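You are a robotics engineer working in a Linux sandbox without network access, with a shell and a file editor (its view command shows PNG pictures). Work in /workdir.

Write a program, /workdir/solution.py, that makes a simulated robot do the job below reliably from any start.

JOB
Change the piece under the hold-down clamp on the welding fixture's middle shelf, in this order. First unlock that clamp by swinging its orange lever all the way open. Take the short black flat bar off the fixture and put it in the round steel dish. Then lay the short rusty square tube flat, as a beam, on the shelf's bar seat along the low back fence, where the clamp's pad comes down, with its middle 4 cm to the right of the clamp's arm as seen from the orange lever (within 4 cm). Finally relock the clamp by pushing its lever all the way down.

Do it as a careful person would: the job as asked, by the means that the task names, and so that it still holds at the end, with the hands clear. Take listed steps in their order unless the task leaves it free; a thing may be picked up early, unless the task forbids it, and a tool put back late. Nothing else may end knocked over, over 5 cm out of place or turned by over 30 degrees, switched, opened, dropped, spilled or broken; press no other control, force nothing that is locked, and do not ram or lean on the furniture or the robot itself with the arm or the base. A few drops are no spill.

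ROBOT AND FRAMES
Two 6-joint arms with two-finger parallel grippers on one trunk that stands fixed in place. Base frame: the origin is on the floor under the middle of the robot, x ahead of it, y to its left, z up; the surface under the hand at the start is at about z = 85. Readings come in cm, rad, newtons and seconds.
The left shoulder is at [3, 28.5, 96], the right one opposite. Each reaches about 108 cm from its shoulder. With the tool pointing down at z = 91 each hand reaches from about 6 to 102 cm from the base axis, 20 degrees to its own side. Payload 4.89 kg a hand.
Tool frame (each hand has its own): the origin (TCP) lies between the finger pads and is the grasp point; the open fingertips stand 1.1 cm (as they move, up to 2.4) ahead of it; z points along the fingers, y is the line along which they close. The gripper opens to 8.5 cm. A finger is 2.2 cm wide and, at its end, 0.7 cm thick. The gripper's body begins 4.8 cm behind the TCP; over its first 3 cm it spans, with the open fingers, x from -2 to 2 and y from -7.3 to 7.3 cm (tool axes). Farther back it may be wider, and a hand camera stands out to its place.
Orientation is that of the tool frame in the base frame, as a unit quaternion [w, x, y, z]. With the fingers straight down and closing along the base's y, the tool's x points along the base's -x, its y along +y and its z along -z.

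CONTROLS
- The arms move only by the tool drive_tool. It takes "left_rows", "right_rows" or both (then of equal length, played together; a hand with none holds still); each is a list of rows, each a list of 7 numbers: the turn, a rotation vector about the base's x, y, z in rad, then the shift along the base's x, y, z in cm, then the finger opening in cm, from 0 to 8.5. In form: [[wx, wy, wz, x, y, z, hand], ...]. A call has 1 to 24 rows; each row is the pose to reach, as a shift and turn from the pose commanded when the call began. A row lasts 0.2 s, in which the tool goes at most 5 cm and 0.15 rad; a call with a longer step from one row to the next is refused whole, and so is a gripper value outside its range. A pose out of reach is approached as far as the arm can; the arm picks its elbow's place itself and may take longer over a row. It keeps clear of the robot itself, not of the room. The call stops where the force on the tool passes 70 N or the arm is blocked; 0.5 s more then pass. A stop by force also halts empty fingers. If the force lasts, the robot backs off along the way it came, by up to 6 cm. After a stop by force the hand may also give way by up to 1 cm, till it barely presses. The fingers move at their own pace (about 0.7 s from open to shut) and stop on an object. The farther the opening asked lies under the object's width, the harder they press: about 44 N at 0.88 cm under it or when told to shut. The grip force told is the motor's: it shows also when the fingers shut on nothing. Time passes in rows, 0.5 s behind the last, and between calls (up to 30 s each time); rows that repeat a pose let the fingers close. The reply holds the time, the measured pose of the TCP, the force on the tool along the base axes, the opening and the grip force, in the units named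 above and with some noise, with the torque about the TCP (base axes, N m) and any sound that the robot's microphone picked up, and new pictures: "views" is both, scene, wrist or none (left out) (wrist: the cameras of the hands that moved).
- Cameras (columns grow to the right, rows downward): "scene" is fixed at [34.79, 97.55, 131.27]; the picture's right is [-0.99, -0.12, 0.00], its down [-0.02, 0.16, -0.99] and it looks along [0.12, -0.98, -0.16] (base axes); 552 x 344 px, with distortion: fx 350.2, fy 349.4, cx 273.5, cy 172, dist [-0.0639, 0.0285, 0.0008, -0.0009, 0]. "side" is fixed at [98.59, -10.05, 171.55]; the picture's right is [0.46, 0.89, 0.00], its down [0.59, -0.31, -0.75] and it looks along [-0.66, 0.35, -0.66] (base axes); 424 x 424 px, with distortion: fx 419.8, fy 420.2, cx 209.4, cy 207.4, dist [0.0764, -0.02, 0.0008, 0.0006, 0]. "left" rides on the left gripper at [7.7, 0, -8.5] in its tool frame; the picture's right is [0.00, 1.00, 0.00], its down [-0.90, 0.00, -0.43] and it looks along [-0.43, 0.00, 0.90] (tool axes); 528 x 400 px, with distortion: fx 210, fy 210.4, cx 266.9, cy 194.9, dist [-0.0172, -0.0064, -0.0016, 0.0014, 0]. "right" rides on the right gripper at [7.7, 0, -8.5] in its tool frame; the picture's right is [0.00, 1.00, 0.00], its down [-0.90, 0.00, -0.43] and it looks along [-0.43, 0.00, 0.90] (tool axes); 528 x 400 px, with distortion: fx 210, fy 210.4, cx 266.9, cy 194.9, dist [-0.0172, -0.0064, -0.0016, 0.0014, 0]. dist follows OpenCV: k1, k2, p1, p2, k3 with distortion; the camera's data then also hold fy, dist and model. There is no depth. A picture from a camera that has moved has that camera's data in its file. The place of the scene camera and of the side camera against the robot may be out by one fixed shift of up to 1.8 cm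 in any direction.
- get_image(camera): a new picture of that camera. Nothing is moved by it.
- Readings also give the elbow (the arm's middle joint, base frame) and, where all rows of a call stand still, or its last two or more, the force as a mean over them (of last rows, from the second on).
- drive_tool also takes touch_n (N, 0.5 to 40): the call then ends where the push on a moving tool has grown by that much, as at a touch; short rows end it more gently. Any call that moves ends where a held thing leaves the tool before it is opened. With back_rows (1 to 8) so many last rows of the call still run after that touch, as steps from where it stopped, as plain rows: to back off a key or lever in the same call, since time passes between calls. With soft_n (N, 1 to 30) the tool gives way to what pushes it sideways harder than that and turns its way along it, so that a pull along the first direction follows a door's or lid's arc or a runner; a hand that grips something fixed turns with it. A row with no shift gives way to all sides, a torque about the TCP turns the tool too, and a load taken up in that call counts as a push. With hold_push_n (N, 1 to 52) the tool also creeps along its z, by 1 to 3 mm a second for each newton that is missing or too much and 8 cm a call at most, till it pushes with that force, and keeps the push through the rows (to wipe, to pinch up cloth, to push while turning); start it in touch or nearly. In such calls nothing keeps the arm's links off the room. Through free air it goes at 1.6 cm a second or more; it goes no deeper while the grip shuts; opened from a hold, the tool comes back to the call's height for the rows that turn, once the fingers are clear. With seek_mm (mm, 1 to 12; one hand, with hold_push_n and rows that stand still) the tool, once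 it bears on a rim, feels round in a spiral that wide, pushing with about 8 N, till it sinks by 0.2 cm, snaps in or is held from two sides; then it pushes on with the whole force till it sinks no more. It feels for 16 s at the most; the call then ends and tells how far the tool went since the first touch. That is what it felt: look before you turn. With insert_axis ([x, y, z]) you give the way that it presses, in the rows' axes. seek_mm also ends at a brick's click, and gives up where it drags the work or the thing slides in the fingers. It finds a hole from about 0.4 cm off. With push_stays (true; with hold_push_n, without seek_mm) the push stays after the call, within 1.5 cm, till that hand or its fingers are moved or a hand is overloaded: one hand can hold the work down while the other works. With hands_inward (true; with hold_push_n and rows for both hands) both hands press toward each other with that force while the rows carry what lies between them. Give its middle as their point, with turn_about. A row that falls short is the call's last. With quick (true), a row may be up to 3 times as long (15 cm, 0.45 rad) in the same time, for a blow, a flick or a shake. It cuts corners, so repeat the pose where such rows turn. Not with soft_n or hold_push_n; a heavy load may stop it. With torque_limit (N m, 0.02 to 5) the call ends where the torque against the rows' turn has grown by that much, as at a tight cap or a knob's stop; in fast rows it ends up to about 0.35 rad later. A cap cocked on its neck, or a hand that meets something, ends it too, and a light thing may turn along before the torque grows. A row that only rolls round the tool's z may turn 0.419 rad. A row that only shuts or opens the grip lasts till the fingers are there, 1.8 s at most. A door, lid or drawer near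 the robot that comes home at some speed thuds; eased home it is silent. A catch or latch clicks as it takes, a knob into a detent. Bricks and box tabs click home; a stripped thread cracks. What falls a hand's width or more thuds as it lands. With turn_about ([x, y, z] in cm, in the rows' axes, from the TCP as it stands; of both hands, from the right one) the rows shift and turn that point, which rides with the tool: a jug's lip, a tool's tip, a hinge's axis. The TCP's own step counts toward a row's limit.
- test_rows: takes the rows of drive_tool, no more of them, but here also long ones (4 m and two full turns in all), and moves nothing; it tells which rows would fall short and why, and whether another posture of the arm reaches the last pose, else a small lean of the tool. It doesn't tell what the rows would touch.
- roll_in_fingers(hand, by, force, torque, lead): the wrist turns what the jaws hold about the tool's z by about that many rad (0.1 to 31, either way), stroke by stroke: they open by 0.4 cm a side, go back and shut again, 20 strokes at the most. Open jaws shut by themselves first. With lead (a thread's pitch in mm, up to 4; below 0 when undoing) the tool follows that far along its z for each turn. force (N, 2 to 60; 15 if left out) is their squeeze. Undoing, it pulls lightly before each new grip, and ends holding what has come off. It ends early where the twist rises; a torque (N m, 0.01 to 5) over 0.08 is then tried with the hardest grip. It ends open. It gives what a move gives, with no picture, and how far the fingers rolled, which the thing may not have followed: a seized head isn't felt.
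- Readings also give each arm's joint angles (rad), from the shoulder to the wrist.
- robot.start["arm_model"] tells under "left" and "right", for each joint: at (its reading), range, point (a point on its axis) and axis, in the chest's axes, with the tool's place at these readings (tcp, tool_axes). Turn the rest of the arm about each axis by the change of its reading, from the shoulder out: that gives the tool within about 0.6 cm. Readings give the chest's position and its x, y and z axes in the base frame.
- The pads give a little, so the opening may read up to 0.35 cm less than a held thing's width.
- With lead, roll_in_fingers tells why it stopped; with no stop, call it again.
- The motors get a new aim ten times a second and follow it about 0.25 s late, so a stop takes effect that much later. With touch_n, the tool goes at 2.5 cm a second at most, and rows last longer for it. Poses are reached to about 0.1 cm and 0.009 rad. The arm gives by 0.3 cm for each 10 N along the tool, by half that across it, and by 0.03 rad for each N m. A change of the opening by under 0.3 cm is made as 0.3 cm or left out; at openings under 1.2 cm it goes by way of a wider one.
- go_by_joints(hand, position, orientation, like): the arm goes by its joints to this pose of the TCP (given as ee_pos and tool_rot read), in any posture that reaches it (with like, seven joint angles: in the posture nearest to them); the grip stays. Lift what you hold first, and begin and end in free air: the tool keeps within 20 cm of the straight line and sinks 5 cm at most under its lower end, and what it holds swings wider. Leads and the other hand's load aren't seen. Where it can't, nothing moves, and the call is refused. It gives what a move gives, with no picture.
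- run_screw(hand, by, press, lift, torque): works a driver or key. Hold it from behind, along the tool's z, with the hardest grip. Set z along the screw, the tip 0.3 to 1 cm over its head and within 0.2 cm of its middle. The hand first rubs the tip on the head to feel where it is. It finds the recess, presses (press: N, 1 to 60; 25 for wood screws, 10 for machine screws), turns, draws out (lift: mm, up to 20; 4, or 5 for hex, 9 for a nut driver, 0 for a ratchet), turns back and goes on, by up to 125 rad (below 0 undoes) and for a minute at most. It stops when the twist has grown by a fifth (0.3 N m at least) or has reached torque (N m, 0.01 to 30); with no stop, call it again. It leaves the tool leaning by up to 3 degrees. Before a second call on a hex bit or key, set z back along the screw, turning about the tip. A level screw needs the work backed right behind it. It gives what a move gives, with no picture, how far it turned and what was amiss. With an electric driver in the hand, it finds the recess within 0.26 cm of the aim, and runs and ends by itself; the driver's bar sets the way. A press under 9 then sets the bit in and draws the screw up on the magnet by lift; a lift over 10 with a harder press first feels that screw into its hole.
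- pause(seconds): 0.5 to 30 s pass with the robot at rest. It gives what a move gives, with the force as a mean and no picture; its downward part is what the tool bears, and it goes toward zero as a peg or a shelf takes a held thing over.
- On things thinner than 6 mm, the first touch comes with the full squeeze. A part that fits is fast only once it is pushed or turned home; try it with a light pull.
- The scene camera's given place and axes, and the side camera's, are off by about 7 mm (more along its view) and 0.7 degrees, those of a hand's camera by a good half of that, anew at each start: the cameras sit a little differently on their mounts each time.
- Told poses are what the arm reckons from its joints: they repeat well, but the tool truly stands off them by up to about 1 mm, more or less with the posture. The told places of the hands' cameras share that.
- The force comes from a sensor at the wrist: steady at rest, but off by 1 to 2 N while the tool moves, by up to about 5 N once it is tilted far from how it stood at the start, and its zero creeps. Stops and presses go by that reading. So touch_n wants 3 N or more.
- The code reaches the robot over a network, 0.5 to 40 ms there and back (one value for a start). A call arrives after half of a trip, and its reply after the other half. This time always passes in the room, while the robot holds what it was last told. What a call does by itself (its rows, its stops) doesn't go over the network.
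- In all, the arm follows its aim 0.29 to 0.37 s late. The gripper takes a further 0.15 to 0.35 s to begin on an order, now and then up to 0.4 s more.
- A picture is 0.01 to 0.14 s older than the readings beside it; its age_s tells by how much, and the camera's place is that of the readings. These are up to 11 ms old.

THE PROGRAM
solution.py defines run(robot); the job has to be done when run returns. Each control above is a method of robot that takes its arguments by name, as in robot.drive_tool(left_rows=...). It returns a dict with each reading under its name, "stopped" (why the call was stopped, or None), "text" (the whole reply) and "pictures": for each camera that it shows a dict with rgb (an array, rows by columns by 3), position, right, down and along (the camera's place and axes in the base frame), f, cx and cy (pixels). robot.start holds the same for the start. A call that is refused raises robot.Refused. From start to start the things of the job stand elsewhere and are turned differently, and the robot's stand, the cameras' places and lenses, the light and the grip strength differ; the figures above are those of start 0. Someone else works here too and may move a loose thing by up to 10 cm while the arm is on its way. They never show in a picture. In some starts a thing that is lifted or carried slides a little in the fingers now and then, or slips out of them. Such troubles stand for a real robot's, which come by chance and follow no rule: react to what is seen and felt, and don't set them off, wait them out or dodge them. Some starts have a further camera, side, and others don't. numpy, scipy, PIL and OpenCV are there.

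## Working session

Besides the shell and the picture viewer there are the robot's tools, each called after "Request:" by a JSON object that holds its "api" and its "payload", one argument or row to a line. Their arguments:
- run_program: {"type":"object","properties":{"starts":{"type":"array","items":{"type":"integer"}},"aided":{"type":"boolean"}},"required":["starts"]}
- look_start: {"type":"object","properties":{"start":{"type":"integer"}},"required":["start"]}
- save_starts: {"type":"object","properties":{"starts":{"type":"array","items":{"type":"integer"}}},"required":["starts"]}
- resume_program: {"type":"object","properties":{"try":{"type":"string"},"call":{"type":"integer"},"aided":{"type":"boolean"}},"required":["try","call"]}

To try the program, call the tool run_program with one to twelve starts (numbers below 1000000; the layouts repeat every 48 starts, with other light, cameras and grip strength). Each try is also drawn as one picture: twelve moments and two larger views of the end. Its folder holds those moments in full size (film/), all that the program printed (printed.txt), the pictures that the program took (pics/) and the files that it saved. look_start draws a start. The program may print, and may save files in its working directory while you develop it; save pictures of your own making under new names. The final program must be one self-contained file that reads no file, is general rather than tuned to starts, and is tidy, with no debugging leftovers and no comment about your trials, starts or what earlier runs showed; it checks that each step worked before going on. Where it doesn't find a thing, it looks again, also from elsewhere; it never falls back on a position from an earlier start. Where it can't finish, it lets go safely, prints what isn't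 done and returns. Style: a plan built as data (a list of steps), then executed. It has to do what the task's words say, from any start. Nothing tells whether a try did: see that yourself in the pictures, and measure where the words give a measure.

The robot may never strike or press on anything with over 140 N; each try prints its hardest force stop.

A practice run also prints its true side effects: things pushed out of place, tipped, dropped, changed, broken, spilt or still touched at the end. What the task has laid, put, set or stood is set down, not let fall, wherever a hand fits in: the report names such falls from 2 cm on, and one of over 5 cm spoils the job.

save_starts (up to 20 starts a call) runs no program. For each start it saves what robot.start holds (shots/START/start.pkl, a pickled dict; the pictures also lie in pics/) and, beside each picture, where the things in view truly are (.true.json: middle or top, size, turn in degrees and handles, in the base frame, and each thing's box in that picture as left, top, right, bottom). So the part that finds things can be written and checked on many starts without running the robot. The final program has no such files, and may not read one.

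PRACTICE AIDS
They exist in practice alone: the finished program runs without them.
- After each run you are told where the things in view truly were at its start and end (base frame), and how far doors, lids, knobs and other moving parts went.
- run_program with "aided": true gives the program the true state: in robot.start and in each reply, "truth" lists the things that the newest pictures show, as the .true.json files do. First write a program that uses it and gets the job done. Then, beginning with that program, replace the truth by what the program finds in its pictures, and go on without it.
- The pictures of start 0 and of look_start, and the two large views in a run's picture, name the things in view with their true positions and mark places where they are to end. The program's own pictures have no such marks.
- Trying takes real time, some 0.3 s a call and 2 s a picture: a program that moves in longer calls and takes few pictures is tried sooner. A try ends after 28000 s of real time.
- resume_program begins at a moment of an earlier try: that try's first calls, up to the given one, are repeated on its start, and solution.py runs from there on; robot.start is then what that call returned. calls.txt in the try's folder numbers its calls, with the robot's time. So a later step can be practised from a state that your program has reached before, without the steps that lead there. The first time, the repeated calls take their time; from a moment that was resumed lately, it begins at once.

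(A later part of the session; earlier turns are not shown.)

```bash
cd /workdir && sed -n 880,1330p solution.py
```

```text
    angles = np.arcsin((PLATE_TOP - TABLE_TOP) / np.maximum(overhang, 2.5)) * (local[:, 0, 3] < 0)
    tips = np.tile(np.eye(4), (len(poses), 1, 1))
    tips[:, :3, :3] = Rotation.from_rotvec(np.outer(angles, (0, -1, 0))).as_matrix()
    return edge @ tips @ local


def find_box(views, piece, clamp, floor, area, lean):
    """The likeliest poses, with their scores, of a piece that lies on a floor with its middle in an area."""
    _, width, height = piece.size
    edges = box_edges(views, piece.size)

    def lie(poses):
        return tipped(poses, piece.size, clamp) if floor == PLATE_TOP else poses @ turn("x", lean)

    def score(poses):
        return edges(lie(poses)) * likeness(views, lie(poses), piece)

    sides = np.vstack([stretches((-4.5, y, height / 2), (4.5, y, height / 2)) for y in (-width / 2, width / 2)])
    poses = lattice(clamp @ shift(z=floor + height / 2), area, (2.5, 0.3), range(0, 180, 4))
    alike = likeness(views, lie(poses), piece) if len(poses) else np.empty(0)
    poses, alike = poses[alike > 0.35], alike[alike > 0.35]
    if not len(poses):
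        return []
    rough = best_apart(poses, match(views, lie(poses), sides) * alike, 60)
    slid = np.array([pose @ shift(x) for pose in rough for x in np.arange(-4, 4.1, 0.25)])
    found = [climb(score, pose, LEVEL) for pose in best_apart(slid, score(slid), 6)]
    return [(best, lie(pose[None])[0]) for pose, best in found]


def places(room):
    """Where a piece may lie: its underside's height, its middle's area (in the clamp's frame) and its rolls.

    A fallen bar may stand on edge, and in the dish it may stay leaning.
    """
    found = [(SHELF_TOP, (SHELF_FRONT, FENCE_FACE - 0.4, SHELF_RIGHT - 0.5, SHELF_LEFT), [0]),
             (TABLE_TOP, (TABLE_FRONT + 2, PLATE_FRONT - 0.5, TABLE_RIGHT + 2, TABLE_LEFT), [0, 90]),
             (PLATE_TOP, (PLATE_FRONT - 6, 14, -30, 30), [0, 90])]
    if room.dish is not None:
        x, y, z = room.local(room.dish)[:3, 3]
        found.append((z + DISH_SEAT_Z - 0.4, (x - 1.8, x + 1.8, y - 1.8, y + 1.8), [0, 55, 90, 125]))
    return found


def can_lie(piece, floor, room):
    """Whether a piece that seems to lie on a floor can really do so."""
    xs = apply(np.linalg.inv(room.clamp), corners(piece))[:, 0]
    if floor == TABLE_TOP:
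        return (xs.mean() > TABLE_FRONT + 2 and xs.max() < PLATE_FRONT + 0.6
                and (room.dish is None or gap(piece.pose, room.dish)[0] > DISH_RIM))
    return floor != PLATE_TOP or xs.max() > PLATE_FRONT - 0.3


def sightings(views, piece, room, reach=None):
    """Where the piece may lie now, within reach of where it was or anywhere."""
    length, width, height = piece.size
    near = None if reach is None else room.local(piece.pose)[:3, 3]
    found = []
    for floor, area, rolls in places(room):
        if reach is not None:
            area = np.clip(np.reshape(area, (2, 2)), near[:2, None] - reach, near[:2, None] + reach)
            if abs(near[2] - floor) > 8 or np.ptp(area, axis=1).min() < 0.5:
                continue
        clutter = SHELF_CLUTTER + room.clamp_boxes() if floor == SHELF_TOP else LOW_CLUTTER
        bare = [view.without(room.clamp, clutter) for view in views]
        for roll in rolls if width > height else [0]:
            box, upright = (piece._replace(size=np.array([length, height, width])), 90) if roll else (piece, 0)
            found += [Sighting(score - 0.05 * bool(roll), piece._replace(pose=pose @ turn("x", upright)))
                      for score, pose in find_box(bare, box, room.clamp, floor, area, roll - upright)
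                      if can_lie(box._replace(pose=pose), floor, room)]
    return found


def likeliest(found):
    return max(found, key=lambda seen: seen.score, default=Sighting(0.0, None))


def find_piece(views, piece, room, reach=None):
    """The likeliest sighting of a piece; if it is looked for near where it was, with the same end and side up."""
    score, seen = likeliest(sightings(views, piece, room, reach))
    if seen is not None and reach is not None:
        rolls = range(0, 360, 180 if piece.size[1] > piece.size[2] else 90)
        alike = [seen.pose @ turn("z", end) @ turn("x", roll) for end in (0, 180) for roll in rolls]
        seen = seen._replace(pose=min(alike, key=lambda pose: gap(pose, piece.pose)[1]))
    return Sighting(score, seen)


def fit_held(view, load):
    """The piece in the hand as it lies now: it may have slid along or out, or turned between the fingers."""
    edges, meant = box_edges([view], load.size), view.tool @ load.pose

    def score(poses):
        """Of poses that look alike, the one nearest to the meant grip is believed."""
        slide = np.abs(relative(poses, view.tool) - np.linalg.inv(load.pose))[:, :3, 3]
        return (edges(poses) - 0.06 * slide[:, 0] - 0.2 * np.minimum(slide[:, 1] + slide[:, 2], 0.95)
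                - 0.005 * gap(poses, meant)[1])

    turned = np.array([view.tool @ turn("y", angle) @ shift(z=z) @ load.pose
                       for angle in range(-18, 19, 2) for z in np.arange(-0.2, 2.1, 0.2)])
    poses = (turned[:, None] @ [shift(x) for x in np.arange(-4, 4.01, 0.1)]).reshape(-1, 4, 4)
    pose, _ = climb(score, poses[score(poses).argmax()], np.array([0.1, 0.07, 0.1, 0, 1.0, 0]), view.tool)
    pose = relative(view.tool, pose)
    return load._replace(pose=shift(y=load.pose[1, 3] - pose[1, 3]) @ pose)


def find_dish(views, room):
    """The pose of the dish's foot, near where it was if that is known; or None."""
    ring = np.array([(np.cos(angle), np.sin(angle), 0) for angle in np.linspace(0, 2 * np.pi, 25)])
    rim = np.vstack([stretches(*ring * (DISH_RIM + side) + (0, 0, DISH_HEIGHT - 0.1)) for side in (-0.3, 0.2)])

    def score(poses):
        return match(views, poses, rim)

    area = np.array([(TABLE_FRONT + 2, PLATE_FRONT - 6), (TABLE_RIGHT, TABLE_LEFT)])
    if room.dish is not None:
        area[1] = room.local(room.dish)[1, 3] + np.array([-11, 11])
    poses = lattice(room.clamp @ shift(z=TABLE_TOP), area, (0.35, 0.35))
    found = [climb(score, pose, LEVEL * (1, 1, 0, 0, 0, 0)) for pose in best_apart(poses, score(poses), 3)]
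    pose, best = max(found, key=lambda entry: entry[1])
    unmoved = room.dish is not None and gap(pose, room.dish)[0] < 1.0
    return pose if best > (0.3 if unmoved else 0.45) else None


def fit_lever(views, clamp):
    """The lever's angle, which is that of a stop if it is close to one; None if the handle does not show."""
    angles = np.arange(LEVER_SHUT - 5, LEVER_OPEN + 6, 0.5)
    scores = np.zeros(len(angles))
    for view in views:
        outlines = [handle_outline(view, clamp, angle) & (view.clear > 0) for angle in angles]
        orange = view.orange() & ndimage.binary_dilation(np.any(outlines, axis=0), iterations=3)
        scores = np.maximum(scores, [overlap(orange, outline) * (outline.sum() > 300) for outline in outlines])
    angle = angles[scores.argmax()]
    if scores.max() < 0.65:
        return None
    return LEVER_SHUT if angle < LEVER_SHUT + 3.2 else LEVER_OPEN if angle > LEVER_OPEN - 3.2 else angle


def fit_clamp(views, rough):
    """The clamp's frame, from the edges of the shelf, of the clamp's foot and of the fence; or None."""
    def level(z, *points):
        return stretches(*[(x, y, z) for x, y in points])

    lines = np.vstack([
        level(SHELF_TOP, (6, SHELF_RIGHT), (SHELF_FRONT, SHELF_RIGHT), (SHELF_FRONT, -2.5)),
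        level(SHELF_TOP + 0.3, (2.85, -0.8), (2.85, -2.4), (-5.1, -2.4), (-5.1, -0.6)),
        level(FENCE_TOP, (FENCE_FACE, FENCE_RIGHT), (FENCE_FACE, 1.0))])

    def score(poses):
        return match(views, poses, lines)

    poses = lattice(rough, (-2.5, 2.5, -2.5, 2.5), (0.1, 0.1))
    clamp, best = climb(score, poses[score(poses).argmax()], LEVEL * (0.3, 0.3, 0, 0, 0, 0))
    return clamp if best > 0.5 else None


# ------------------------------------------------------------------ choosing how to move a piece

Hold = namedtuple("Hold", "cost grip width")        # grip: the tool's pose in the piece's frame
Move = namedtuple("Move", "cost arm hold spot")     # spot: the piece's pose at the end
Push = namedtuple("Push", "arm way")                # way: above, behind the piece, pushed, backed off, above
Drag = namedtuple("Drag", "arm way")                # way: above, on the piece, dragged, above

BODY_SPACE = 0.7                        # least space left round all of the arm but the fingers
TAKING_GAP, LEAVING_GAP = 2.2, 1.0      # how much wider than a piece the fingers open round it
SHELF_HAVEN = (8.5, -6.3, SHELF_TOP)    # the place on the shelf where a piece is easiest to take
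PUSH_RUN_UP, PUSH_SLACK = 2.0, 0.3      # a push begins so far off a piece, and moves it so much too little


def make_hold(piece, end, roll, along, lean):
    """A grip along cm from the middle, leaning in over that end, the tips short of the far face."""
    width, depth = piece.size[1:] if roll % 180 == 0 else piece.size[:0:-1]
    angle, short = np.radians(lean), 1.3 if depth > 3 else 0.2
    rise = finger_reach(width) * np.cos(angle) + FINGER_HALF_WIDTH * abs(np.sin(angle)) + short - depth / 2
    grip = turn("z", end) @ turn("x", roll) @ shift(-along, 0, rise) @ turn("y", -lean) @ DOWN
    return Hold(0.6 * abs(along) + abs(lean) * (0.3 if depth < 2 else 0.08), grip, width)


def holds(piece):
    """The grips that will carry a piece, the firmest first.

    Near a bar's end, one on its faces may lean far, and one on its thin edges hardly at all.
    """
    found, flat = [], piece.size[1] > piece.size[2]
    for end, roll, along in itertools.product((0, 180), (0, 90, 180, 270), (0, 1.5, 2.5, 3, 3.5, 4, 4.5, 5, -3, -4.5)):
        leans = (0, 10, 20, 23, 27, -10, -20, -35)
        if flat and abs(along) > 3:
            leans = leans + (32, 38, 45, 55) * (along > 0) if roll % 180 else (0, 10, -10)
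        found += [make_hold(piece, end, roll, along, lean) for lean in leans]
    return sorted(found, key=lambda hold: hold.cost)


def ways_to_lie(piece, place, yaws, lean=50):
    """Spots (cost, pose) for a piece on a place; a bar may be left leaning on a long edge, to tip flat."""
    width, height = piece.size[1:]
    poses = [(0.0, shift(z=height / 2))]
    if width > height:
        poses += [(1.0, shift(y=-side * width / 4) @ turn("x", side * lean) @ shift(0, side * width / 2, height / 2))
                  for side in (-1, 1)]
    return [(cost, place @ turn("z", yaw) @ pose @ turn("x", roll))
            for cost, pose in poses for yaw in yaws for roll in range(0, 360, 180 if width > height else 90)]


def fingertips(tool, way, height=3.0):
    """Points on the shut fingertips, up to a height over the lowest, and the one that leads along a way."""
    across = np.linspace(-1, 1, 9)
    points = apply(tool, list(itertools.product(FINGER_HALF_WIDTH * across, 0.7 * across, [finger_reach(0)])))
    points = points[points[:, 2] < points[:, 2].min() + height]
    return points, np.average(points, axis=0, weights=np.exp(points @ way / 0.1))


class Planner:
    """Finds an arm, a grip and a place for the next move of a piece."""

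    def __init__(self, room):
        self.room = room
        self.random = np.random.default_rng(0)
        self.doubt = 0.0        # grows with each failure, so that the same move is not tried for ever

    def whim(self, count=None):
        return self.random.uniform(0, self.doubt, count)

    @staticmethod
    def hold_of(load):
        """The grip in which a piece is held."""
        return Hold(0.0, np.linalg.inv(load.pose), np.abs(load.pose[1, :3]) @ load.size)

    def way_in(self, tool, loaded):
        """Tool poses from free air to the pose in which a piece is taken or left."""
        if not self.room.on_shelf(tool):
            near = shift(z=2.7) @ tool if loaded else tool @ shift(z=-2.7)
            return [shift(z=12 if loaded and self.room.over_dish(tool) else 6.3) @ near, near, tool]
        if tool[2, 2] > -0.5:
            steps = [(-6.5, -4.5, 2.5, 0), (-0.7, -1, 2, 0)] if loaded else [(-5.5, -3, 0, 0)]
        else:
            steps = [(-3.5, -6, 2.2, 10), (-0.7, -1, 2, 2)] if loaded else [(-0.5, -0.5, 6, 7), (0, 0, 1.5, 0)]
        local = self.room.local(tool)
        return [self.room.clamp @ shift(*local[:3, 3] + (x, y, z)) @ turn("y", -tilt) @ shift(*-local[:3, 3]) @ local
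                for x, y, z, tilt in steps] + [tool]

    def way_out(self, arm, tool, loaded):
        """The way in, backward from as far as the hand has come."""
        return [pose for pose in self.way_in(tool, loaded)[-2::-1] if gap(pose, tool)[0] > gap(arm.pose, tool)[0]]

    def room_for(self, arm, piece, tools, openings):
        """For tool poses at a piece: the free space round arm and wrist, or -100 if they will not do."""
        free = self.room.free_at(arm, tools, opening=max(openings), fingers=False, skip=piece.name)
        free[free < BODY_SPACE] = -100
        for opening in openings:
            left = np.flatnonzero(free > 0)
            free[left[self.room.free_at(arm, tools[left], opening=opening, skip=piece.name) < 0.03]] = -100
        return free

    def can_enter(self, arm, piece, hold, tool, opening):
        """Whether the hand can come and go there, both empty and with the piece."""
        load = piece._replace(pose=np.linalg.inv(hold.grip))
        for loaded, width, carried in ((False, opening, None), (True, hold.width, load)):
            way = self.way_in(tool, loaded)
            if (self.room.free_along(arm, way, opening=width, skip=piece.name) < 0
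                    or self.room.free_along(arm, way, opening=width, skip=piece.name, fingers=False) < BODY_SPACE
                    or self.room.free_at(arm, way[:1], opening=width, load=carried, skip=piece.name)[0] < BODY_SPACE):
                return False
        return True

    def best_spot(self, arm, piece, hold, spots, start):
        """The cheapest of the spots (cost, pose) to leave a piece on that is held so, or None."""
        costs, poses = np.array([cost for cost, _ in spots]), np.array([pose for _, pose in spots])
        tools = poses @ hold.grip
        free = self.room_for(arm, piece, tools, (hold.width, hold.width + LEAVING_GAP))
        way = np.linalg.norm((arm.linkage.stances(tools) - arm.linkage.stances(start[None])) * STANCE_WEIGHTS, axis=1)
        costs = costs + 0.02 * way + 0.5 * np.maximum(4 - free, 0) + self.whim(len(costs))
        for index in sorted(np.flatnonzero(free > 0), key=costs.__getitem__)[:6]:
            if self.can_enter(arm, piece, hold, tools[index], hold.width + LEAVING_GAP):
                return Move(costs[index], arm, hold, poses[index])
        return None

    def best_move(self, piece, spots):
        """The cheapest way to carry a piece to one of the spots, or None."""
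        best, choices = None, holds(piece)
        tools = np.array([piece.pose @ hold.grip for hold in choices])
        for arm, extra in zip(self.room.arms, (0.0, 3.0)):
            for width in {hold.width for hold in choices}:
                fitting = np.flatnonzero([hold.width == width for hold in choices] & (tools[:, 2, 2] < 0.1))
                free = self.room_for(arm, piece, tools[fitting], (width, width + TAKING_GAP))
                for index, space in zip(fitting[free > 0], free[free > 0]):
                    hold = choices[index]
                    cost = extra + hold.cost + 0.5 * max(4 - space, 0) + self.whim()
                    if best is not None and cost >= best.cost:
                        continue
                    move = self.best_spot(arm, piece, hold, spots, tools[index])
                    if (move is not None and (best is None or cost + move.cost < best.cost)
                            and self.can_enter(arm, piece, hold, tools[index], width + TAKING_GAP)):
                        best = move._replace(cost=cost + move.cost)
        return best

    def best_push(self, piece, distance):
        """A way for the shut fingers to push a piece by its end, that far to the left; or None."""
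        onward = piece.pose[:3, 0] * np.sign(piece.pose[1, 0] * distance)
        end = piece.pose[:3, 3] - onward * piece.size[0] / 2
        low = corners(piece)[:, 2].min()
        frame = (shift(*end[:2], low + 0.75 * (end[2] - low))
                 @ turn("z", np.degrees(np.arctan2(onward[1], onward[0]))))
        stages = [(-PUSH_RUN_UP, 6), (-PUSH_RUN_UP, 0), (abs(distance), 0),
                  (abs(distance) - 1.2, 0), (abs(distance) - 1.2, 6)]
        costs, ways = [], []
        for yaw, dip, roll in itertools.product(range(-80, 81, 10), range(0, 76, 15), (0, 90, 180, 270)):
            tool = turn("z", yaw) @ turn("y", 90 + dip) @ turn("z", roll)
            points, lead = fingertips(tool, (1, 0, 0), 1.25 * (end[2] - low))
            tool = shift(-points[:, 0].max(), -lead[1], -points[:, 2].min()) @ tool
            ways.append([frame @ shift(x) @ tool @ shift(z=-back) for x, back in stages])
            costs.append(0.01 * abs(yaw) + 1.2 * (lead[2] - points[:, 2].min()))
        best = self.best_stroke(piece, np.array(ways), costs)
        return best and Push(*best)

    def best_stroke(self, piece, ways, costs):
        """The arm, and the cheapest of some ways for its shut fingers at a piece that is free; or None."""
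        ranked = []
        for arm, extra in zip(self.room.arms, (0.0, 10.0)):
            free = np.min([self.room_for(arm, piece, tools, [0.0]) for tools in ways.swapaxes(0, 1)], axis=0)
            ranked += [(extra + costs[index] - min(free[index], 3) + self.whim(), index, arm)
                       for index in np.flatnonzero(free > 0)]
        for _, index, arm in sorted(ranked, key=lambda entry: entry[0]):
            if self.room.free_along(arm, list(ways[index]), opening=0.0, skip=piece.name) > 0.1:
                return arm, ways[index]
        return None

    def dragged(self, piece, point, step):
        """Where a piece ends when a point of it is drawn along: it swivels past what its far part meets."""
        room, pose = self.room, piece.pose
        low = apply(np.linalg.inv(room.clamp), corners(piece))[:, 2].min()
        boxes = [box for box in room.boxes() if box[5] > low + 0.3 and box[5] != PLATE_TOP]
        others, balls = room.loose_balls(skip=piece.name), piece_balls(piece._replace(pose=np.eye(4)))
        swivels = np.array([turn("z", angle) for angle in (0, -4, 4, -8, 8)])

        def space(poses):
            points = apply(poses, balls[:, :3])
            return (np.minimum(room.fixture_distance(points, boxes), ball_distance(points, others) - 0.5)
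                    - balls[:, 3]).min(axis=-1)

        least, count = min(space(pose), 0) - 0.15, int(np.ceil(np.linalg.norm(step)))
        for index in range(count):
            poses = shift(*point + step * (index + 1) / count) @ swivels @ shift(*-point - step * index / count) @ pose
            free = space(poses) > least
            if not free.any():
                break
            pose = poses[free.argmax()]
        return pose

    def best_drag(self, piece):
        """A way for the shut fingers to bear on a piece's top and drag it into the open; or None."""
        room, choices, on_shelf = self.room, [], self.room.on_shelf(piece.pose)
        havens = [room.clamp @ shift(*SHELF_HAVEN)] if on_shelf else self.free_places(piece)

        def way_left(pose):
            return min(((haven - pose)[:3, 3] * (1, 1, 0) for haven in havens), key=np.linalg.norm)

        way, top = way_left(piece.pose), 0.5 / np.abs(piece.pose[2, :3] / piece.size).max()
        for along, angle in itertools.product((0, -2.5, 2.5, -4.8, 4.8), range(-80, 81, 20)):
            point = apply(piece.pose, [(along, 0, 0)])[0] + (0, 0, top)
            share = min(np.cos(np.radians(angle / 1.5)), 8 / (np.linalg.norm(way) + 0.1))
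            step = turn("z", angle)[:3, :3] @ way * share
            gain = np.linalg.norm(way) - np.linalg.norm(way_left(self.dragged(piece, point, step)))
            ends = np.array([point, point + step])
            xs, ys, _ = apply(np.linalg.inv(room.clamp), ends).T
            if not on_shelf:        # off the base plate it tips down to the table
                ends[xs < PLATE_FRONT, 2] = TABLE_Z + 2 * top
            if gain > 0.5 and (ys.min() > SHELF_RIGHT or not on_shelf):     # off the shelf it would fall
                choices.append((3 * self.whim() - gain - 0.15 * (point - piece.pose[:3, 3]) @ step / 8, *ends))
        costs, tools = [], []
        for yaw, dip, roll in itertools.product(range(-90, 91, 15), (15, 22, 30, 45, 65, 90), (0, 90, 180, 270)):
            tool = turn("z", yaw) @ turn("y", 90 + dip) @ turn("z", roll)
            points, lead = fingertips(tool, (0, 0, -1))
            tools.append(shift(-lead[0], -lead[1], -points[:, 2].min()) @ tool)
            costs.append(0.003 * abs(yaw) + 0.01 * (90 - dip))
        for _, *ends in sorted(choices, key=lambda choice: choice[0]):
            on = [shift(*end) @ np.array(tools) for end in ends]
            above = shift(z=2) @ on @ shift(z=-3)
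            best = self.best_stroke(piece, np.stack([above[0], *on, above[1]], axis=1), costs)
            if best:
                return Drag(*best)
        return None

    def best_relay(self, piece, goal_spots):
        """A move to a place on the table from which the piece can go on to its goal, or None."""
        spots = self.table_spots(piece)
        for _ in range(10):
            move = self.best_move(piece, spots) if spots else None
            if move is None:
                return None
            flat = shift(*move.spot[:3, 3]) @ turn("z", heading(move.spot))
            if self.best_move(piece._replace(pose=resting(piece, flat, TABLE_Z)), goal_spots):
                return move
            spots = [(cost, pose) for cost, pose in spots
                     if gap(pose, move.spot)[0] > 2 or abs(pose[:3, 0] @ move.spot[:3, 0]) < 0.9]
        return None

    def dish_spots(self, piece):
        return ways_to_lie(piece, self.room.dish @ shift(z=DISH_SEAT_Z), range(0, 360, 15), lean=58)

    def seat(self, piece, offset=TUBE_OFFSET):
        """The piece's pose on the seat, that far along the fence from the clamp's arm."""
        width, height = piece.size[1:]
        return self.room.clamp @ shift(FENCE_FACE - 0.17 - width / 2, offset, SHELF_TOP + height / 2) @ turn("z", 90)

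    def seat_spots(self, piece):
        """On the seat, or short of it, to be pushed on; tipping the piece a little may give the arm more room."""
        spots = []
        for (cost, short), tip in itertools.product(((0.0, 0.0), (6.0, 2.6)), (-8, 0, 4, 8)):
            bulge = piece.size[2] / 2 * (np.cos(np.radians(tip)) + abs(np.sin(np.radians(tip))) - 1)
            place = self.seat(piece, TUBE_OFFSET - short) @ shift(0, bulge, bulge) @ turn("x", -tip)
            spots += [(cost + 0.12 * abs(tip) + 2.0 * (tip < 0), place @ turn("z", yaw) @ turn("x", roll))
                      for yaw in (0, 180) for roll in (0, 90, 180, 270)]
        return spots

    def free_places(self, piece):
        """Places on the table with room all round, the best first."""
        others, found = self.room.loose_balls(skip=piece.name), []
        for x, y in itertools.product((-19, -14), range(-36, 25, 6)):
            place = self.room.clamp @ shift(x, y, TABLE_TOP)
            space = ball_distance(place[None, :3, 3], others)[0]
            if space > 10:
                found.append((0.3 * max(13 - space, 0) + 0.03 * abs(y + 12) + 0.1 * abs(x + 19), place))
        return [place for _, place in sorted(found, key=lambda entry: entry[0])]

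    def table_spots(self, piece):
        return [(0.12 * rank + cost, pose) for rank, place in enumerate(self.free_places(piece)[:8])
                for cost, pose in ways_to_lie(piece, place, range(0, 360, 45))]


# ------------------------------------------------------------------ looking

CAMERA = np.array([7.7, 0.0, -8.5])             # the hand's camera in the tool frame
SIGHT = np.array([-0.26, 0.0, 0.966])           # its line of sight that passes clear of the fingers

# What to look at (in the clamp's frame), from how far, and the hand's tilt and roll for it.
TABLE_SIGHTS = [((-17, 2, TABLE_TOP), 42, 15, -45), ((-17, -14, TABLE_TOP), 42, 0, 0),
                ((-17, -32, TABLE_TOP), 42, 15, 45)]
SHELF_SIGHTS = [((4, -2, SHELF_TOP), 27, 30, 0), ((4, -2, SHELF_TOP), 27, 30, 90)]
PLATE_SIGHTS = [((5, -13, TABLE_TOP), 36, 45, 0), ((5, 12, TABLE_TOP), 36, 45, 0)]
# Where to search for a lost piece, and the score from which a sighting is then followed up.
SEARCHES = [(TABLE_SIGHTS, CLEAR), (SHELF_SIGHTS, CLEAR), (PLATE_SIGHTS, FAINT + 0.03)]


class Eyes:
    """Takes the cameras to where they can see, and keeps the room up to date."""

    def __init__(self, robot, room):
        self.robot, self.room = robot, room
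        self.left, self.right = room.arms
        self.measured = False       # whether the fixture's place is known exactly
        self.tried = []             # the pieces as they seemed to lie before each move

    def view(self, spot, distance, tilt=0, roll=0, lean=0, extent=3.0):
```

```bash
cd /workdir && sed -n 1330,1799p solution.py
```

```text
    def view(self, spot, distance, tilt=0, roll=0, lean=0, extent=3.0):
        """A picture of a spot in the clamp's frame, from a new place as near to the wished-for one as can be."""
        room = self.room
        point = apply(room.clamp, [spot])[0]
        choices = np.array(list(itertools.product(
            (-15, 0, 15, 30, 45, 60), range(-135, 181, 45), (-40, -20, 0, 20, 40), (1.0, 1.25))))
        poses = np.tile(np.eye(4), (len(choices), 1, 1))
        poses[:, :3, :3] = (room.clamp[:3, :3] @ Rotation.from_euler(
            "YXZ", choices[:, [0, 2, 1]] * [-1, 1, 1], degrees=True).as_matrix() @ DOWN[:3, :3])
        cameras = point - distance * choices[:, 3:] * (poses[:, :3, :3] @ SIGHT)
        poses[:, :3, 3] = cameras - poses[:, :3, :3] @ CAMERA
        costs = np.abs(choices - [tilt, roll, lean, 1.0]) @ [1.0, 0.4, 1.0, 80.0]
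        shares = np.linspace(0.3, 1, 15)[:, None]
        sight = room.fixture_distance(point + shares * (cameras[:, None] - point))
        costs += 40 * np.maximum(extent * (1 - shares[:, 0]) + 0.5 - sight, 0).max(axis=1)
        ranked = []
        for arm, extra in ((self.left, 0), (self.right, 40)):
            free = room.free_at(arm, poses, opening=8.5, load=arm.load)
            stale = 40 * np.all(np.transpose(gap(poses, arm.pose)) < (5, 20), axis=1)
            ranked += [(costs[index] + stale[index] + extra, index, arm)
                       for index in np.flatnonzero(free > room.MARGIN)]
        for _, index, arm in sorted(ranked, key=lambda entry: entry[0])[:4]:
            arm.opening = 8.5 if arm.load is None else arm.opening
            with suppress(NoWay):
                room.travel(arm, poses[index])
                return arm.look()
        raise NoWay("no camera can be taken to where it should look")

    def find_fixture(self):
        """Places the clamp roughly, calibrates the hands' cameras on the table, then measures the clamp."""
        room = self.room
        views = [arm.look() for arm in room.arms]
        fixed = [View(self.robot.get_image(camera=name)["pictures"][name])
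                 for name in self.robot.start["pictures"] if name not in ("left", "right")]
        room.clamp = spot_clamp(views + fixed)
        for tilt, y in ((25, 20), (25, 0), (10, 35), (45, 15)):
            if room.clamp is None:
                room.travel(self.left, shift(34, y, 142) @ turn("y", -tilt) @ DOWN)
                views.append(self.left.look())
                room.clamp = spot_clamp(views + fixed)
        if room.clamp is None:
            raise Trouble("the middle clamp's orange lever is nowhere to be seen")
        table = self.views(TABLE_SIGHTS)
        room.clamp = calibrate(views + table, room.clamp)
        shelf = self.views(SHELF_SIGHTS)
        clamp = fit_clamp(shelf, room.clamp)
        if clamp is None:
            raise Trouble("the shelf could not be measured")
        room.clamp = clamp
        room.dish = find_dish(table, room)
        for piece, pictures in ((TUBE, table), (BAR, shelf)):
            score, seen = find_piece(pictures, piece, room)
            self.note(piece, seen if score > FAINT else None)
        self.measured = True

    def views(self, sights):
        """Pictures from as many of the sights as can be reached."""
        views = []
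        for sight in sights:
            with suppress(NoWay):
                views.append(self.view(*sight))
        return views

    def note(self, piece, seen):
        if seen is None:
            self.room.pieces.pop(piece.name, None)
        else:
            self.room.pieces[piece.name] = seen
        return seen

    def close_view(self, pose, again=False):
        spot = self.room.local(pose)[:3, 3]
        if spot[2] > SHELF_TOP - 3:
            return self.view(spot + (0, -1, 0), 24, tilt=15, roll=45 if again else 90)
        return self.view(spot, 27, tilt=30 * again, roll=45 * again, extent=6.0)

    def confirm(self, piece, sure=True):
        """Looks closely at where a piece is thought to be; twice, unless it surely was there and still is.

        A sighting counts for more where the piece surely was, and for less where moves came to nothing.
        """
        room, expected = self.room, self.note(piece, piece)
        views = [self.close_view(piece.pose)]
        if room.in_dish(piece.pose):
            room.dish = find_dish(views, room)
        score, seen = find_piece(views, piece, room, reach=10)
        if score < CLEAR or not sure or not room.same_place(seen, piece, within=2.0):
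            piece = self.note(piece, seen if score > CLEAR else piece)
            views.append(self.close_view(piece.pose, again=True))
            score, seen = find_piece(views, piece, room, reach=6)
        failures = min(sum(room.same_place(seen, other) for other in self.tried), 4)
        return Sighting(score + 0.08 * (sure and room.same_place(seen, expected)) - 0.05 * failures, seen)

    def search(self, piece):
        """Yields sightings of a piece from close by: where it was last seen, then wherever it seems to show."""
        room, leads = self.room, []
        if piece.name in room.pieces:
            yield self.confirm(room.pieces[piece.name])
        for sights, least in SEARCHES:
            leads += sightings(self.views(sights), piece, room)
            for _ in range(3):
                score, lead = likeliest(leads)
                if score > least:
                    yield self.confirm(lead, sure=False)
                    leads = [other for other in leads if gap(other.piece.pose, lead.pose)[0] > 5]

    def locate(self, piece):
        """The piece as it lies now; None if there are only faint sightings, the best of which is noted."""
        best = Sighting(FAINT, None)
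        for seen in self.search(piece):
            best = likeliest([best, seen])
            self.note(piece, best.piece)
            if best.score > CLEAR:
                return best.piece
        if best.piece is None:
            raise Trouble(f"the {piece.name} is nowhere to be seen")
        return None

    def locate_dish(self):
        room = self.room
        if room.dish is not None:
            room.dish = find_dish([self.close_view(room.dish)], room)
        if room.dish is None:
            room.dish = find_dish(self.views(TABLE_SIGHTS), room)
        if room.dish is None:
            raise Trouble("the dish is nowhere to be seen")

    def lever_angle(self):
        room = self.room
        for roll, lean in ((90, 20), (45, 0), (-45, -20)):
            room.lever = fit_lever([self.view((-5, 0, 1), 26, tilt=30, roll=roll, lean=lean)], room.clamp)
            if room.lever is not None:
                return room.lever
        raise Trouble("the lever's angle could not be seen")


# ------------------------------------------------------------------ the job

class Cell:
    """The robot at the fixture, and what it can do there."""

    def __init__(self, robot):
        self.room = Room([Arm(robot, "left"), Arm(robot, "right")])
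        self.eyes, self.planner = Eyes(robot, self.room), Planner(self.room)
        self.attempts = 0       # how often it was tried to set down the piece in the hand

    # ---- the lever

    def lever_grip(self, angle, tilt):
        return (self.room.clamp @ turn("y", angle) @ shift(-10.5, 0, HANDLE_MIDDLE[2])
                @ turn("y", -tilt) @ DOWN @ shift(z=-0.3))

    def choose_lever_grip(self):
        """The arm, and the hand's tilt against the lever, that leave most room all through the swing."""
        options = []
        for (extra, arm), tilt in itertools.product(enumerate(self.room.arms), range(48, 91, 6)):
            ends = [self.lever_grip(angle, tilt) @ shift(z=-7) for angle in (LEVER_SHUT, LEVER_OPEN)]
            arc = [self.lever_grip(angle, tilt) for angle in np.linspace(LEVER_SHUT - 5, LEVER_OPEN + 5, 9)]
            free = self.room.free_along(arm, ends[:1] + arc + ends[1:], opening=4.0, boxes=FIXTURE_BOXES)
            if free > BODY_SPACE:
                options.append((10 * extra + 0.05 * abs(tilt - 60) - min(free, 2.0), tilt, arm))
        if not options:
            raise Trouble("the lever is out of reach")
        _, tilt, arm = min(options, key=lambda option: option[0])
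        return arm, tilt

    def swing_lever(self, goal):
        """Grips the orange handle and takes it round its pivot until it bears on its stop."""
        room = self.room
        start, (arm, tilt) = room.lever, self.choose_lever_grip()
        onward = 1 if goal == LEVER_OPEN else -1

        def arc(first, last):
            return lambda shares: np.array([self.lever_grip(first + share * (last - first), tilt)
                                            for share in shares])

        arm.opening = 4.0
        room.travel(arm, self.lever_grip(start, tilt) @ shift(z=-7))
        room.lever = None
        try:
            if arm.feel(self.lever_grip(start, tilt)):
                raise Trouble("the hand touched something on its way to the lever")
            arm.set_fingers(0.0)
            if abs(arm.width - HANDLE_SIZE[1]) > 0.5:
                raise Trouble("the fingers did not close on the lever")
            near = goal - 4 * onward
            if (near - start) * onward > 0 and arm.feel_along(arc(start, near), 40.0, 0.5):
                raise Trouble("the lever is too stiff to go on")
            arm.feel_along(arc(near, goal + 6 * onward), 12.0, 0.1)
        finally:
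            arm.set_fingers(4.0)
            arm.feel(arm.aim @ shift(z=-7), 15.0)

    def lever_is(self, goal):
        return self.eyes.lever_angle() == goal

    # ---- the pieces

    def take(self, piece, move):
        """Closes the fingers on a piece; returns the piece as last seen."""
        room, arm, hold = self.room, move.arm, move.hold
        way = self.planner.way_in(piece.pose @ hold.grip, loaded=False)
        arm.opening = hold.width + TAKING_GAP
        room.travel(arm, way[0])
        if way[0][2, 2] < -0.5:
            score, seen = find_piece([arm.look()], piece, room, reach=6)
            if score > CLEAR:
                self.eyes.note(piece, seen)
            if score < FAINT or gap(seen.pose, piece.pose)[0] > 1.0 or gap(seen.pose, piece.pose)[1] > 8:
                raise Trouble(f"the {piece.name} is not where it was")
            piece, way = seen, self.planner.way_in(seen.pose @ hold.grip, loaded=False)
            arm.glide(way[0])
        try:
            if any(arm.feel(pose) for pose in way[1:]):
                raise Trouble(f"the hand touched something on its way to the {piece.name}")
            arm.set_fingers(0.0)
            if not hold.width - 0.45 < arm.width < hold.width + 0.3:
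                raise Trouble(f"the fingers did not close squarely on the {piece.name}")
        except Trouble:
            self.let_go(arm, hold.width + TAKING_GAP, way[-1])
            raise
        return piece

    def let_go(self, arm, opening, tool):
        """Opens the fingers and draws the empty hand out from its place at a piece."""
        arm.load = None
        arm.set_fingers(opening)
        for pose in self.planner.way_out(arm, tool, loaded=False):
            arm.feel(pose, 15.0)

    def push(self, piece, push):
        """Pushes a piece along the shelf with the shut fingers."""
        arm, (above, behind, pushed, backed_off, clear) = push
        arm.opening = 0.0
        self.room.travel(arm, above)
        if arm.feel(behind):
            arm.feel(above, 15.0)
            raise Trouble(f"the hand touched something on its way to the {piece.name}")
        arm.feel(pushed, 15.0, 0.3)
        way = (arm.pose - behind)[:3, 3]
        moved = way * (1 - PUSH_RUN_UP / max(np.linalg.norm(way), PUSH_RUN_UP))
        self.eyes.note(piece, piece._replace(pose=shift(*moved) @ piece.pose))
        short = shift(*(arm.pose - pushed)[:3, 3])
        for pose in (backed_off, clear):
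            arm.feel(short @ pose, 15.0)

    def drag(self, piece, drag):
        """Bears on a piece with the shut fingers and slides it over what it lies on."""
        arm, (above, on, dragged, clear) = drag
        arm.opening = 0.0
        self.room.travel(arm, above)
        if arm.feel(shift(z=1.8) @ on) or not arm.feel(shift(z=-0.7) @ on, 5.0, 0.12):
            arm.feel(above, 15.0)
            raise Trouble(f"the fingers did not come to bear on the {piece.name}")
        start = arm.pose
        arm.rub((dragged - on)[:2, 3], 20.0)
        self.eyes.note(piece, piece._replace(pose=shift(*(arm.pose - start)[:2, 3]) @ piece.pose))
        arm.feel(shift(*(clear - dragged)[:3, 3]) @ arm.aim, 30.0)

    def lift(self, piece, move):
        arm = move.arm
        piece = self.take(piece, move)
        self.eyes.note(piece, None)
        arm.load, self.attempts = piece._replace(pose=np.linalg.inv(move.hold.grip)), 0
        self.draw_out(arm, piece.pose @ move.hold.grip)

    def draw_out(self, arm, tool):
        """Takes the hand out from a piece's place: with the piece, or straight back if that has slipped."""
        name, way = arm.load.name, self.planner.way_out(arm, tool, loaded=True)
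        caught = self.still_holds(arm) and any(arm.feel(pose, 25.0) for pose in way)
        if not self.still_holds(arm):
            arm.feel(arm.aim @ shift(z=-5), 15.0)
            raise Trouble(f"the {name} has to be taken again")
        if caught:
            raise Trouble(f"the {name} caught on something")

    def set_down(self, move):
        """Carries the piece in the hand to its spot and lowers it until it is borne."""
        room, planner, arm, spot = self.room, self.planner, move.arm, move.spot
        name, self.attempts = arm.load.name, self.attempts + 1
        room.travel(arm, planner.way_in(spot @ np.linalg.inv(arm.load.pose), loaded=True)[0])
        view = arm.look()
        arm.load = fit_held(view, arm.load)
        if room.in_dish(spot):
            before, room.dish = room.dish, find_dish([view], room)
            if room.dish is None or gap(before, room.dish)[0] > 1.0:
                raise Trouble("the dish is not where it was")
            spot = room.dish @ relative(before, spot)
        tool = spot @ np.linalg.inv(arm.load.pose)
        way = planner.way_in(tool, loaded=True)
        aside = room.clamp[:3, 0] * (-0.6 if room.on_shelf(spot) else 0.0)
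        try:
            if any(arm.feel(pose) for pose in way[:-1]):
                if self.attempts < 5:       # if that happens everywhere, it is the piece that hangs down
                    raise Trouble(f"the {name} touched something on its way down")
            elif not any(arm.feel(shift(*aside + (0, 0, z)) @ tool, 5.0, 0.12) for z in (0.5, -2.2)):
                raise Trouble(f"nothing bears the {name} where it should lie")
            if room.in_dish(spot) and arm.pose[2, 3] > tool[2, 3] + 1.2 and self.attempts == 1:
                raise Trouble(f"the {name} seems to bear on the dish's rim")
            if room.on_shelf(spot):
                arm.glide(shift(z=0.15) @ arm.aim)
                arm.feel(shift(*-1.7 * aside) @ arm.aim, 5.0, 0.1)
                arm.glide(shift(*0.15 * aside - (0, 0, 0.1)) @ arm.aim)
        except Trouble:
            self.draw_out(arm, tool)
            raise
        self.eyes.note(arm.load, arm.load._replace(pose=arm.pose @ arm.load.pose))
        self.let_go(arm, move.hold.width + LEAVING_GAP, arm.aim)

    def still_holds(self, arm):
        if arm.load is not None:
            arm.play([arm.aim] * 3)
            if arm.width < self.planner.hold_of(arm.load).width - 0.6:
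                print(f"The {arm.load.name} slipped out of the {arm.side} hand.")
                arm.load = None
        return arm.load is not None

    def holder(self):
        """The arm that holds a piece, if any does."""
        return next((arm for arm in self.room.arms if self.still_holds(arm)), None)

    def unload(self, arm, spots_for):
        """Sets the held piece down on one of its spots; on the table if it cannot get there in this grip.

        If it has turned so that the fingertips stand out below it, these come to bear instead.
        """
        planner = self.planner
        held, hold = arm.load._replace(pose=arm.pose @ arm.load.pose), planner.hold_of(arm.load)
        choices = [(spots_for, 0.0), (spots_for, 0.4)] if self.attempts < 3 else []
        for spots, rise in choices + [(planner.table_spots, rise) for rise in (0.0, 0.5, 1.2)]:
            raised = [(cost, shift(z=rise) @ pose) for cost, pose in spots(held)]
            move = raised and planner.best_spot(arm, held, hold, raised, arm.pose)
            if move:
                return self.set_down(move)
        raise Trouble(f"there is no place to set the {held.name} down")

    def bring(self, name, spots_for, push_for):
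        """Makes the next move that takes a piece toward its goal: a push, a carry or a drag."""
        planner, arm, piece = self.planner, self.holder(), self.room.pieces.get(name)
        if arm is not None:
            return self.unload(arm, spots_for)
        if piece is None:
            raise Trouble(f"the {name} has to be found again")
        self.eyes.tried.append(piece)
        spots = spots_for(piece)
        move = planner.best_move(piece, spots)
        distance = push_for(piece, move) if self.room.on_shelf(piece.pose) else 0.0
        push = abs(distance) > 0.5 and planner.best_push(piece, np.clip(distance, -6, 6))
        if push:
            return self.push(piece, push)
        move = move or planner.best_relay(piece, spots)
        if move:
            self.lift(piece, move)
            return self.set_down(move)
        drag = planner.best_drag(piece)
        if drag is None:
            raise Trouble(f"no hand can get at the {name} where it lies")
        return self.drag(piece, drag)

    def over_the_edge(self, piece, move):
        """A piece that no hand can get at is pushed so far that its end stands out over the shelf's side."""
        return 0.0 if move else min(SHELF_RIGHT + 1.55 - self.room.local(piece.pose)[1, 3], 0.0)

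    # ---- the bar

    def bring_bar(self):
        if self.room.dish is None:
            self.eyes.locate_dish()
        self.bring(BAR.name, self.planner.dish_spots, self.over_the_edge)

    def bar_in_dish(self):
        bar = None if self.holder() else self.eyes.locate(BAR)
        return bar is not None and self.room.in_dish(bar.pose)

    # ---- the tube

    def seat_error(self, tube, slack=1.0):
        """How far the tube is from its place along the fence; None unless it lies flat along it."""
        error = relative(self.planner.seat(TUBE), tube.pose)
        along_fence = max(np.abs(error[1:3, 3])) < 0.6 * slack and abs(error[0, 0]) > np.cos(np.radians(5 * slack))
        return error[0, 3] if along_fence else None

    def along_the_fence(self, tube, move):
        """A tube that lies along the fence is pushed the rest of its way."""
        error = self.seat_error(tube)
        return self.over_the_edge(tube, move) if error is None else -error - PUSH_SLACK * np.sign(error)

    def bring_tube(self):
        self.bring(TUBE.name, self.planner.seat_spots, self.along_the_fence)

    def tube_seated(self, slack=1.0):
        """Less error is allowed to the right, where the tube's end would leave the clamp's pad."""
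        tube = None if self.holder() else self.eyes.locate(TUBE)
        error = None if tube is None else self.seat_error(tube, slack)
        return error is not None and -0.9 < error / slack < 1.4

    # ---- the end

    def all_in_place(self):
        """The shut clamp hides a part of the tube, whose place can then be judged only roughly."""
        return self.tube_seated(slack=3.0) and self.bar_in_dish()

    def withdraw(self):
        for arm in self.room.arms:
            self.room.travel(arm, arm.home)

    def withdrawn(self):
        return all(gap(arm.pose, arm.home)[0] < 2 for arm in self.room.arms)

    def give_up(self):
        """Sets down whatever is held and takes the hands away, as far as that can be done."""
        for arm in self.room.arms:
            for _ in range(3):
                try:
                    if self.still_holds(arm):
                        self.unload(arm, self.planner.table_spots)
                    self.room.travel(arm, arm.home)
                    break
                except Trouble as trouble:
                    print(f"While withdrawing: {trouble}.")


# A step acts until it is seen to be done; if its tries run out, the plan goes on from the step named in back.
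Step = namedtuple("Step", "what act done tries back", defaults=[None])

PLAN = [
    Step("find the fixture", lambda cell: cell.eyes.find_fixture(), lambda cell: cell.eyes.measured, 4),
    Step("unlock the middle clamp", lambda cell: cell.swing_lever(LEVER_OPEN),
         lambda cell: cell.lever_is(LEVER_OPEN), 4),
    Step("put the flat bar in the dish", Cell.bring_bar, Cell.bar_in_dish, 20),
    Step("lay the tube on the bar seat", Cell.bring_tube, Cell.tube_seated, 20),
    Step("relock the middle clamp", lambda cell: cell.swing_lever(LEVER_SHUT),
         lambda cell: cell.lever_is(LEVER_SHUT), 2, back="unlock the middle clamp"),
    Step("see that both pieces are still in place", None, Cell.all_in_place, 0, back="unlock the middle clamp"),
    Step("take the hands away", Cell.withdraw, Cell.withdrawn, 2),
]
SETBACKS = 2        # how often the plan may go back


def carry_out(cell, step):
    """Checks whether the step is done, and acts while it is not and tries are left."""
    cell.planner.doubt = 0.0
    for left in range(step.tries, -1, -1):
        try:
            if step.done(cell):
                return True
            if left:
                step.act(cell)
                cell.planner.doubt += 0.15
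        except Trouble as trouble:
            print(f"Trying to {step.what}: {trouble}.")
            cell.planner.doubt += 0.4
    return False


def run(robot):
    cell, names = Cell(robot), [step.what for step in PLAN]
    index, setbacks = 0, 0
    while index < len(PLAN):
        step = PLAN[index]
        if carry_out(cell, step):
            print(f"Done: {step.what}.")
            index += 1
        elif step.back and setbacks < SETBACKS:
            print(f"Could not {step.what}; going back to {step.back}.")
            index, setbacks = names.index(step.back), setbacks + 1
        else:
            cell.give_up()
            print(f"Not done: {'; '.join(names[index:])}.")
            return
```

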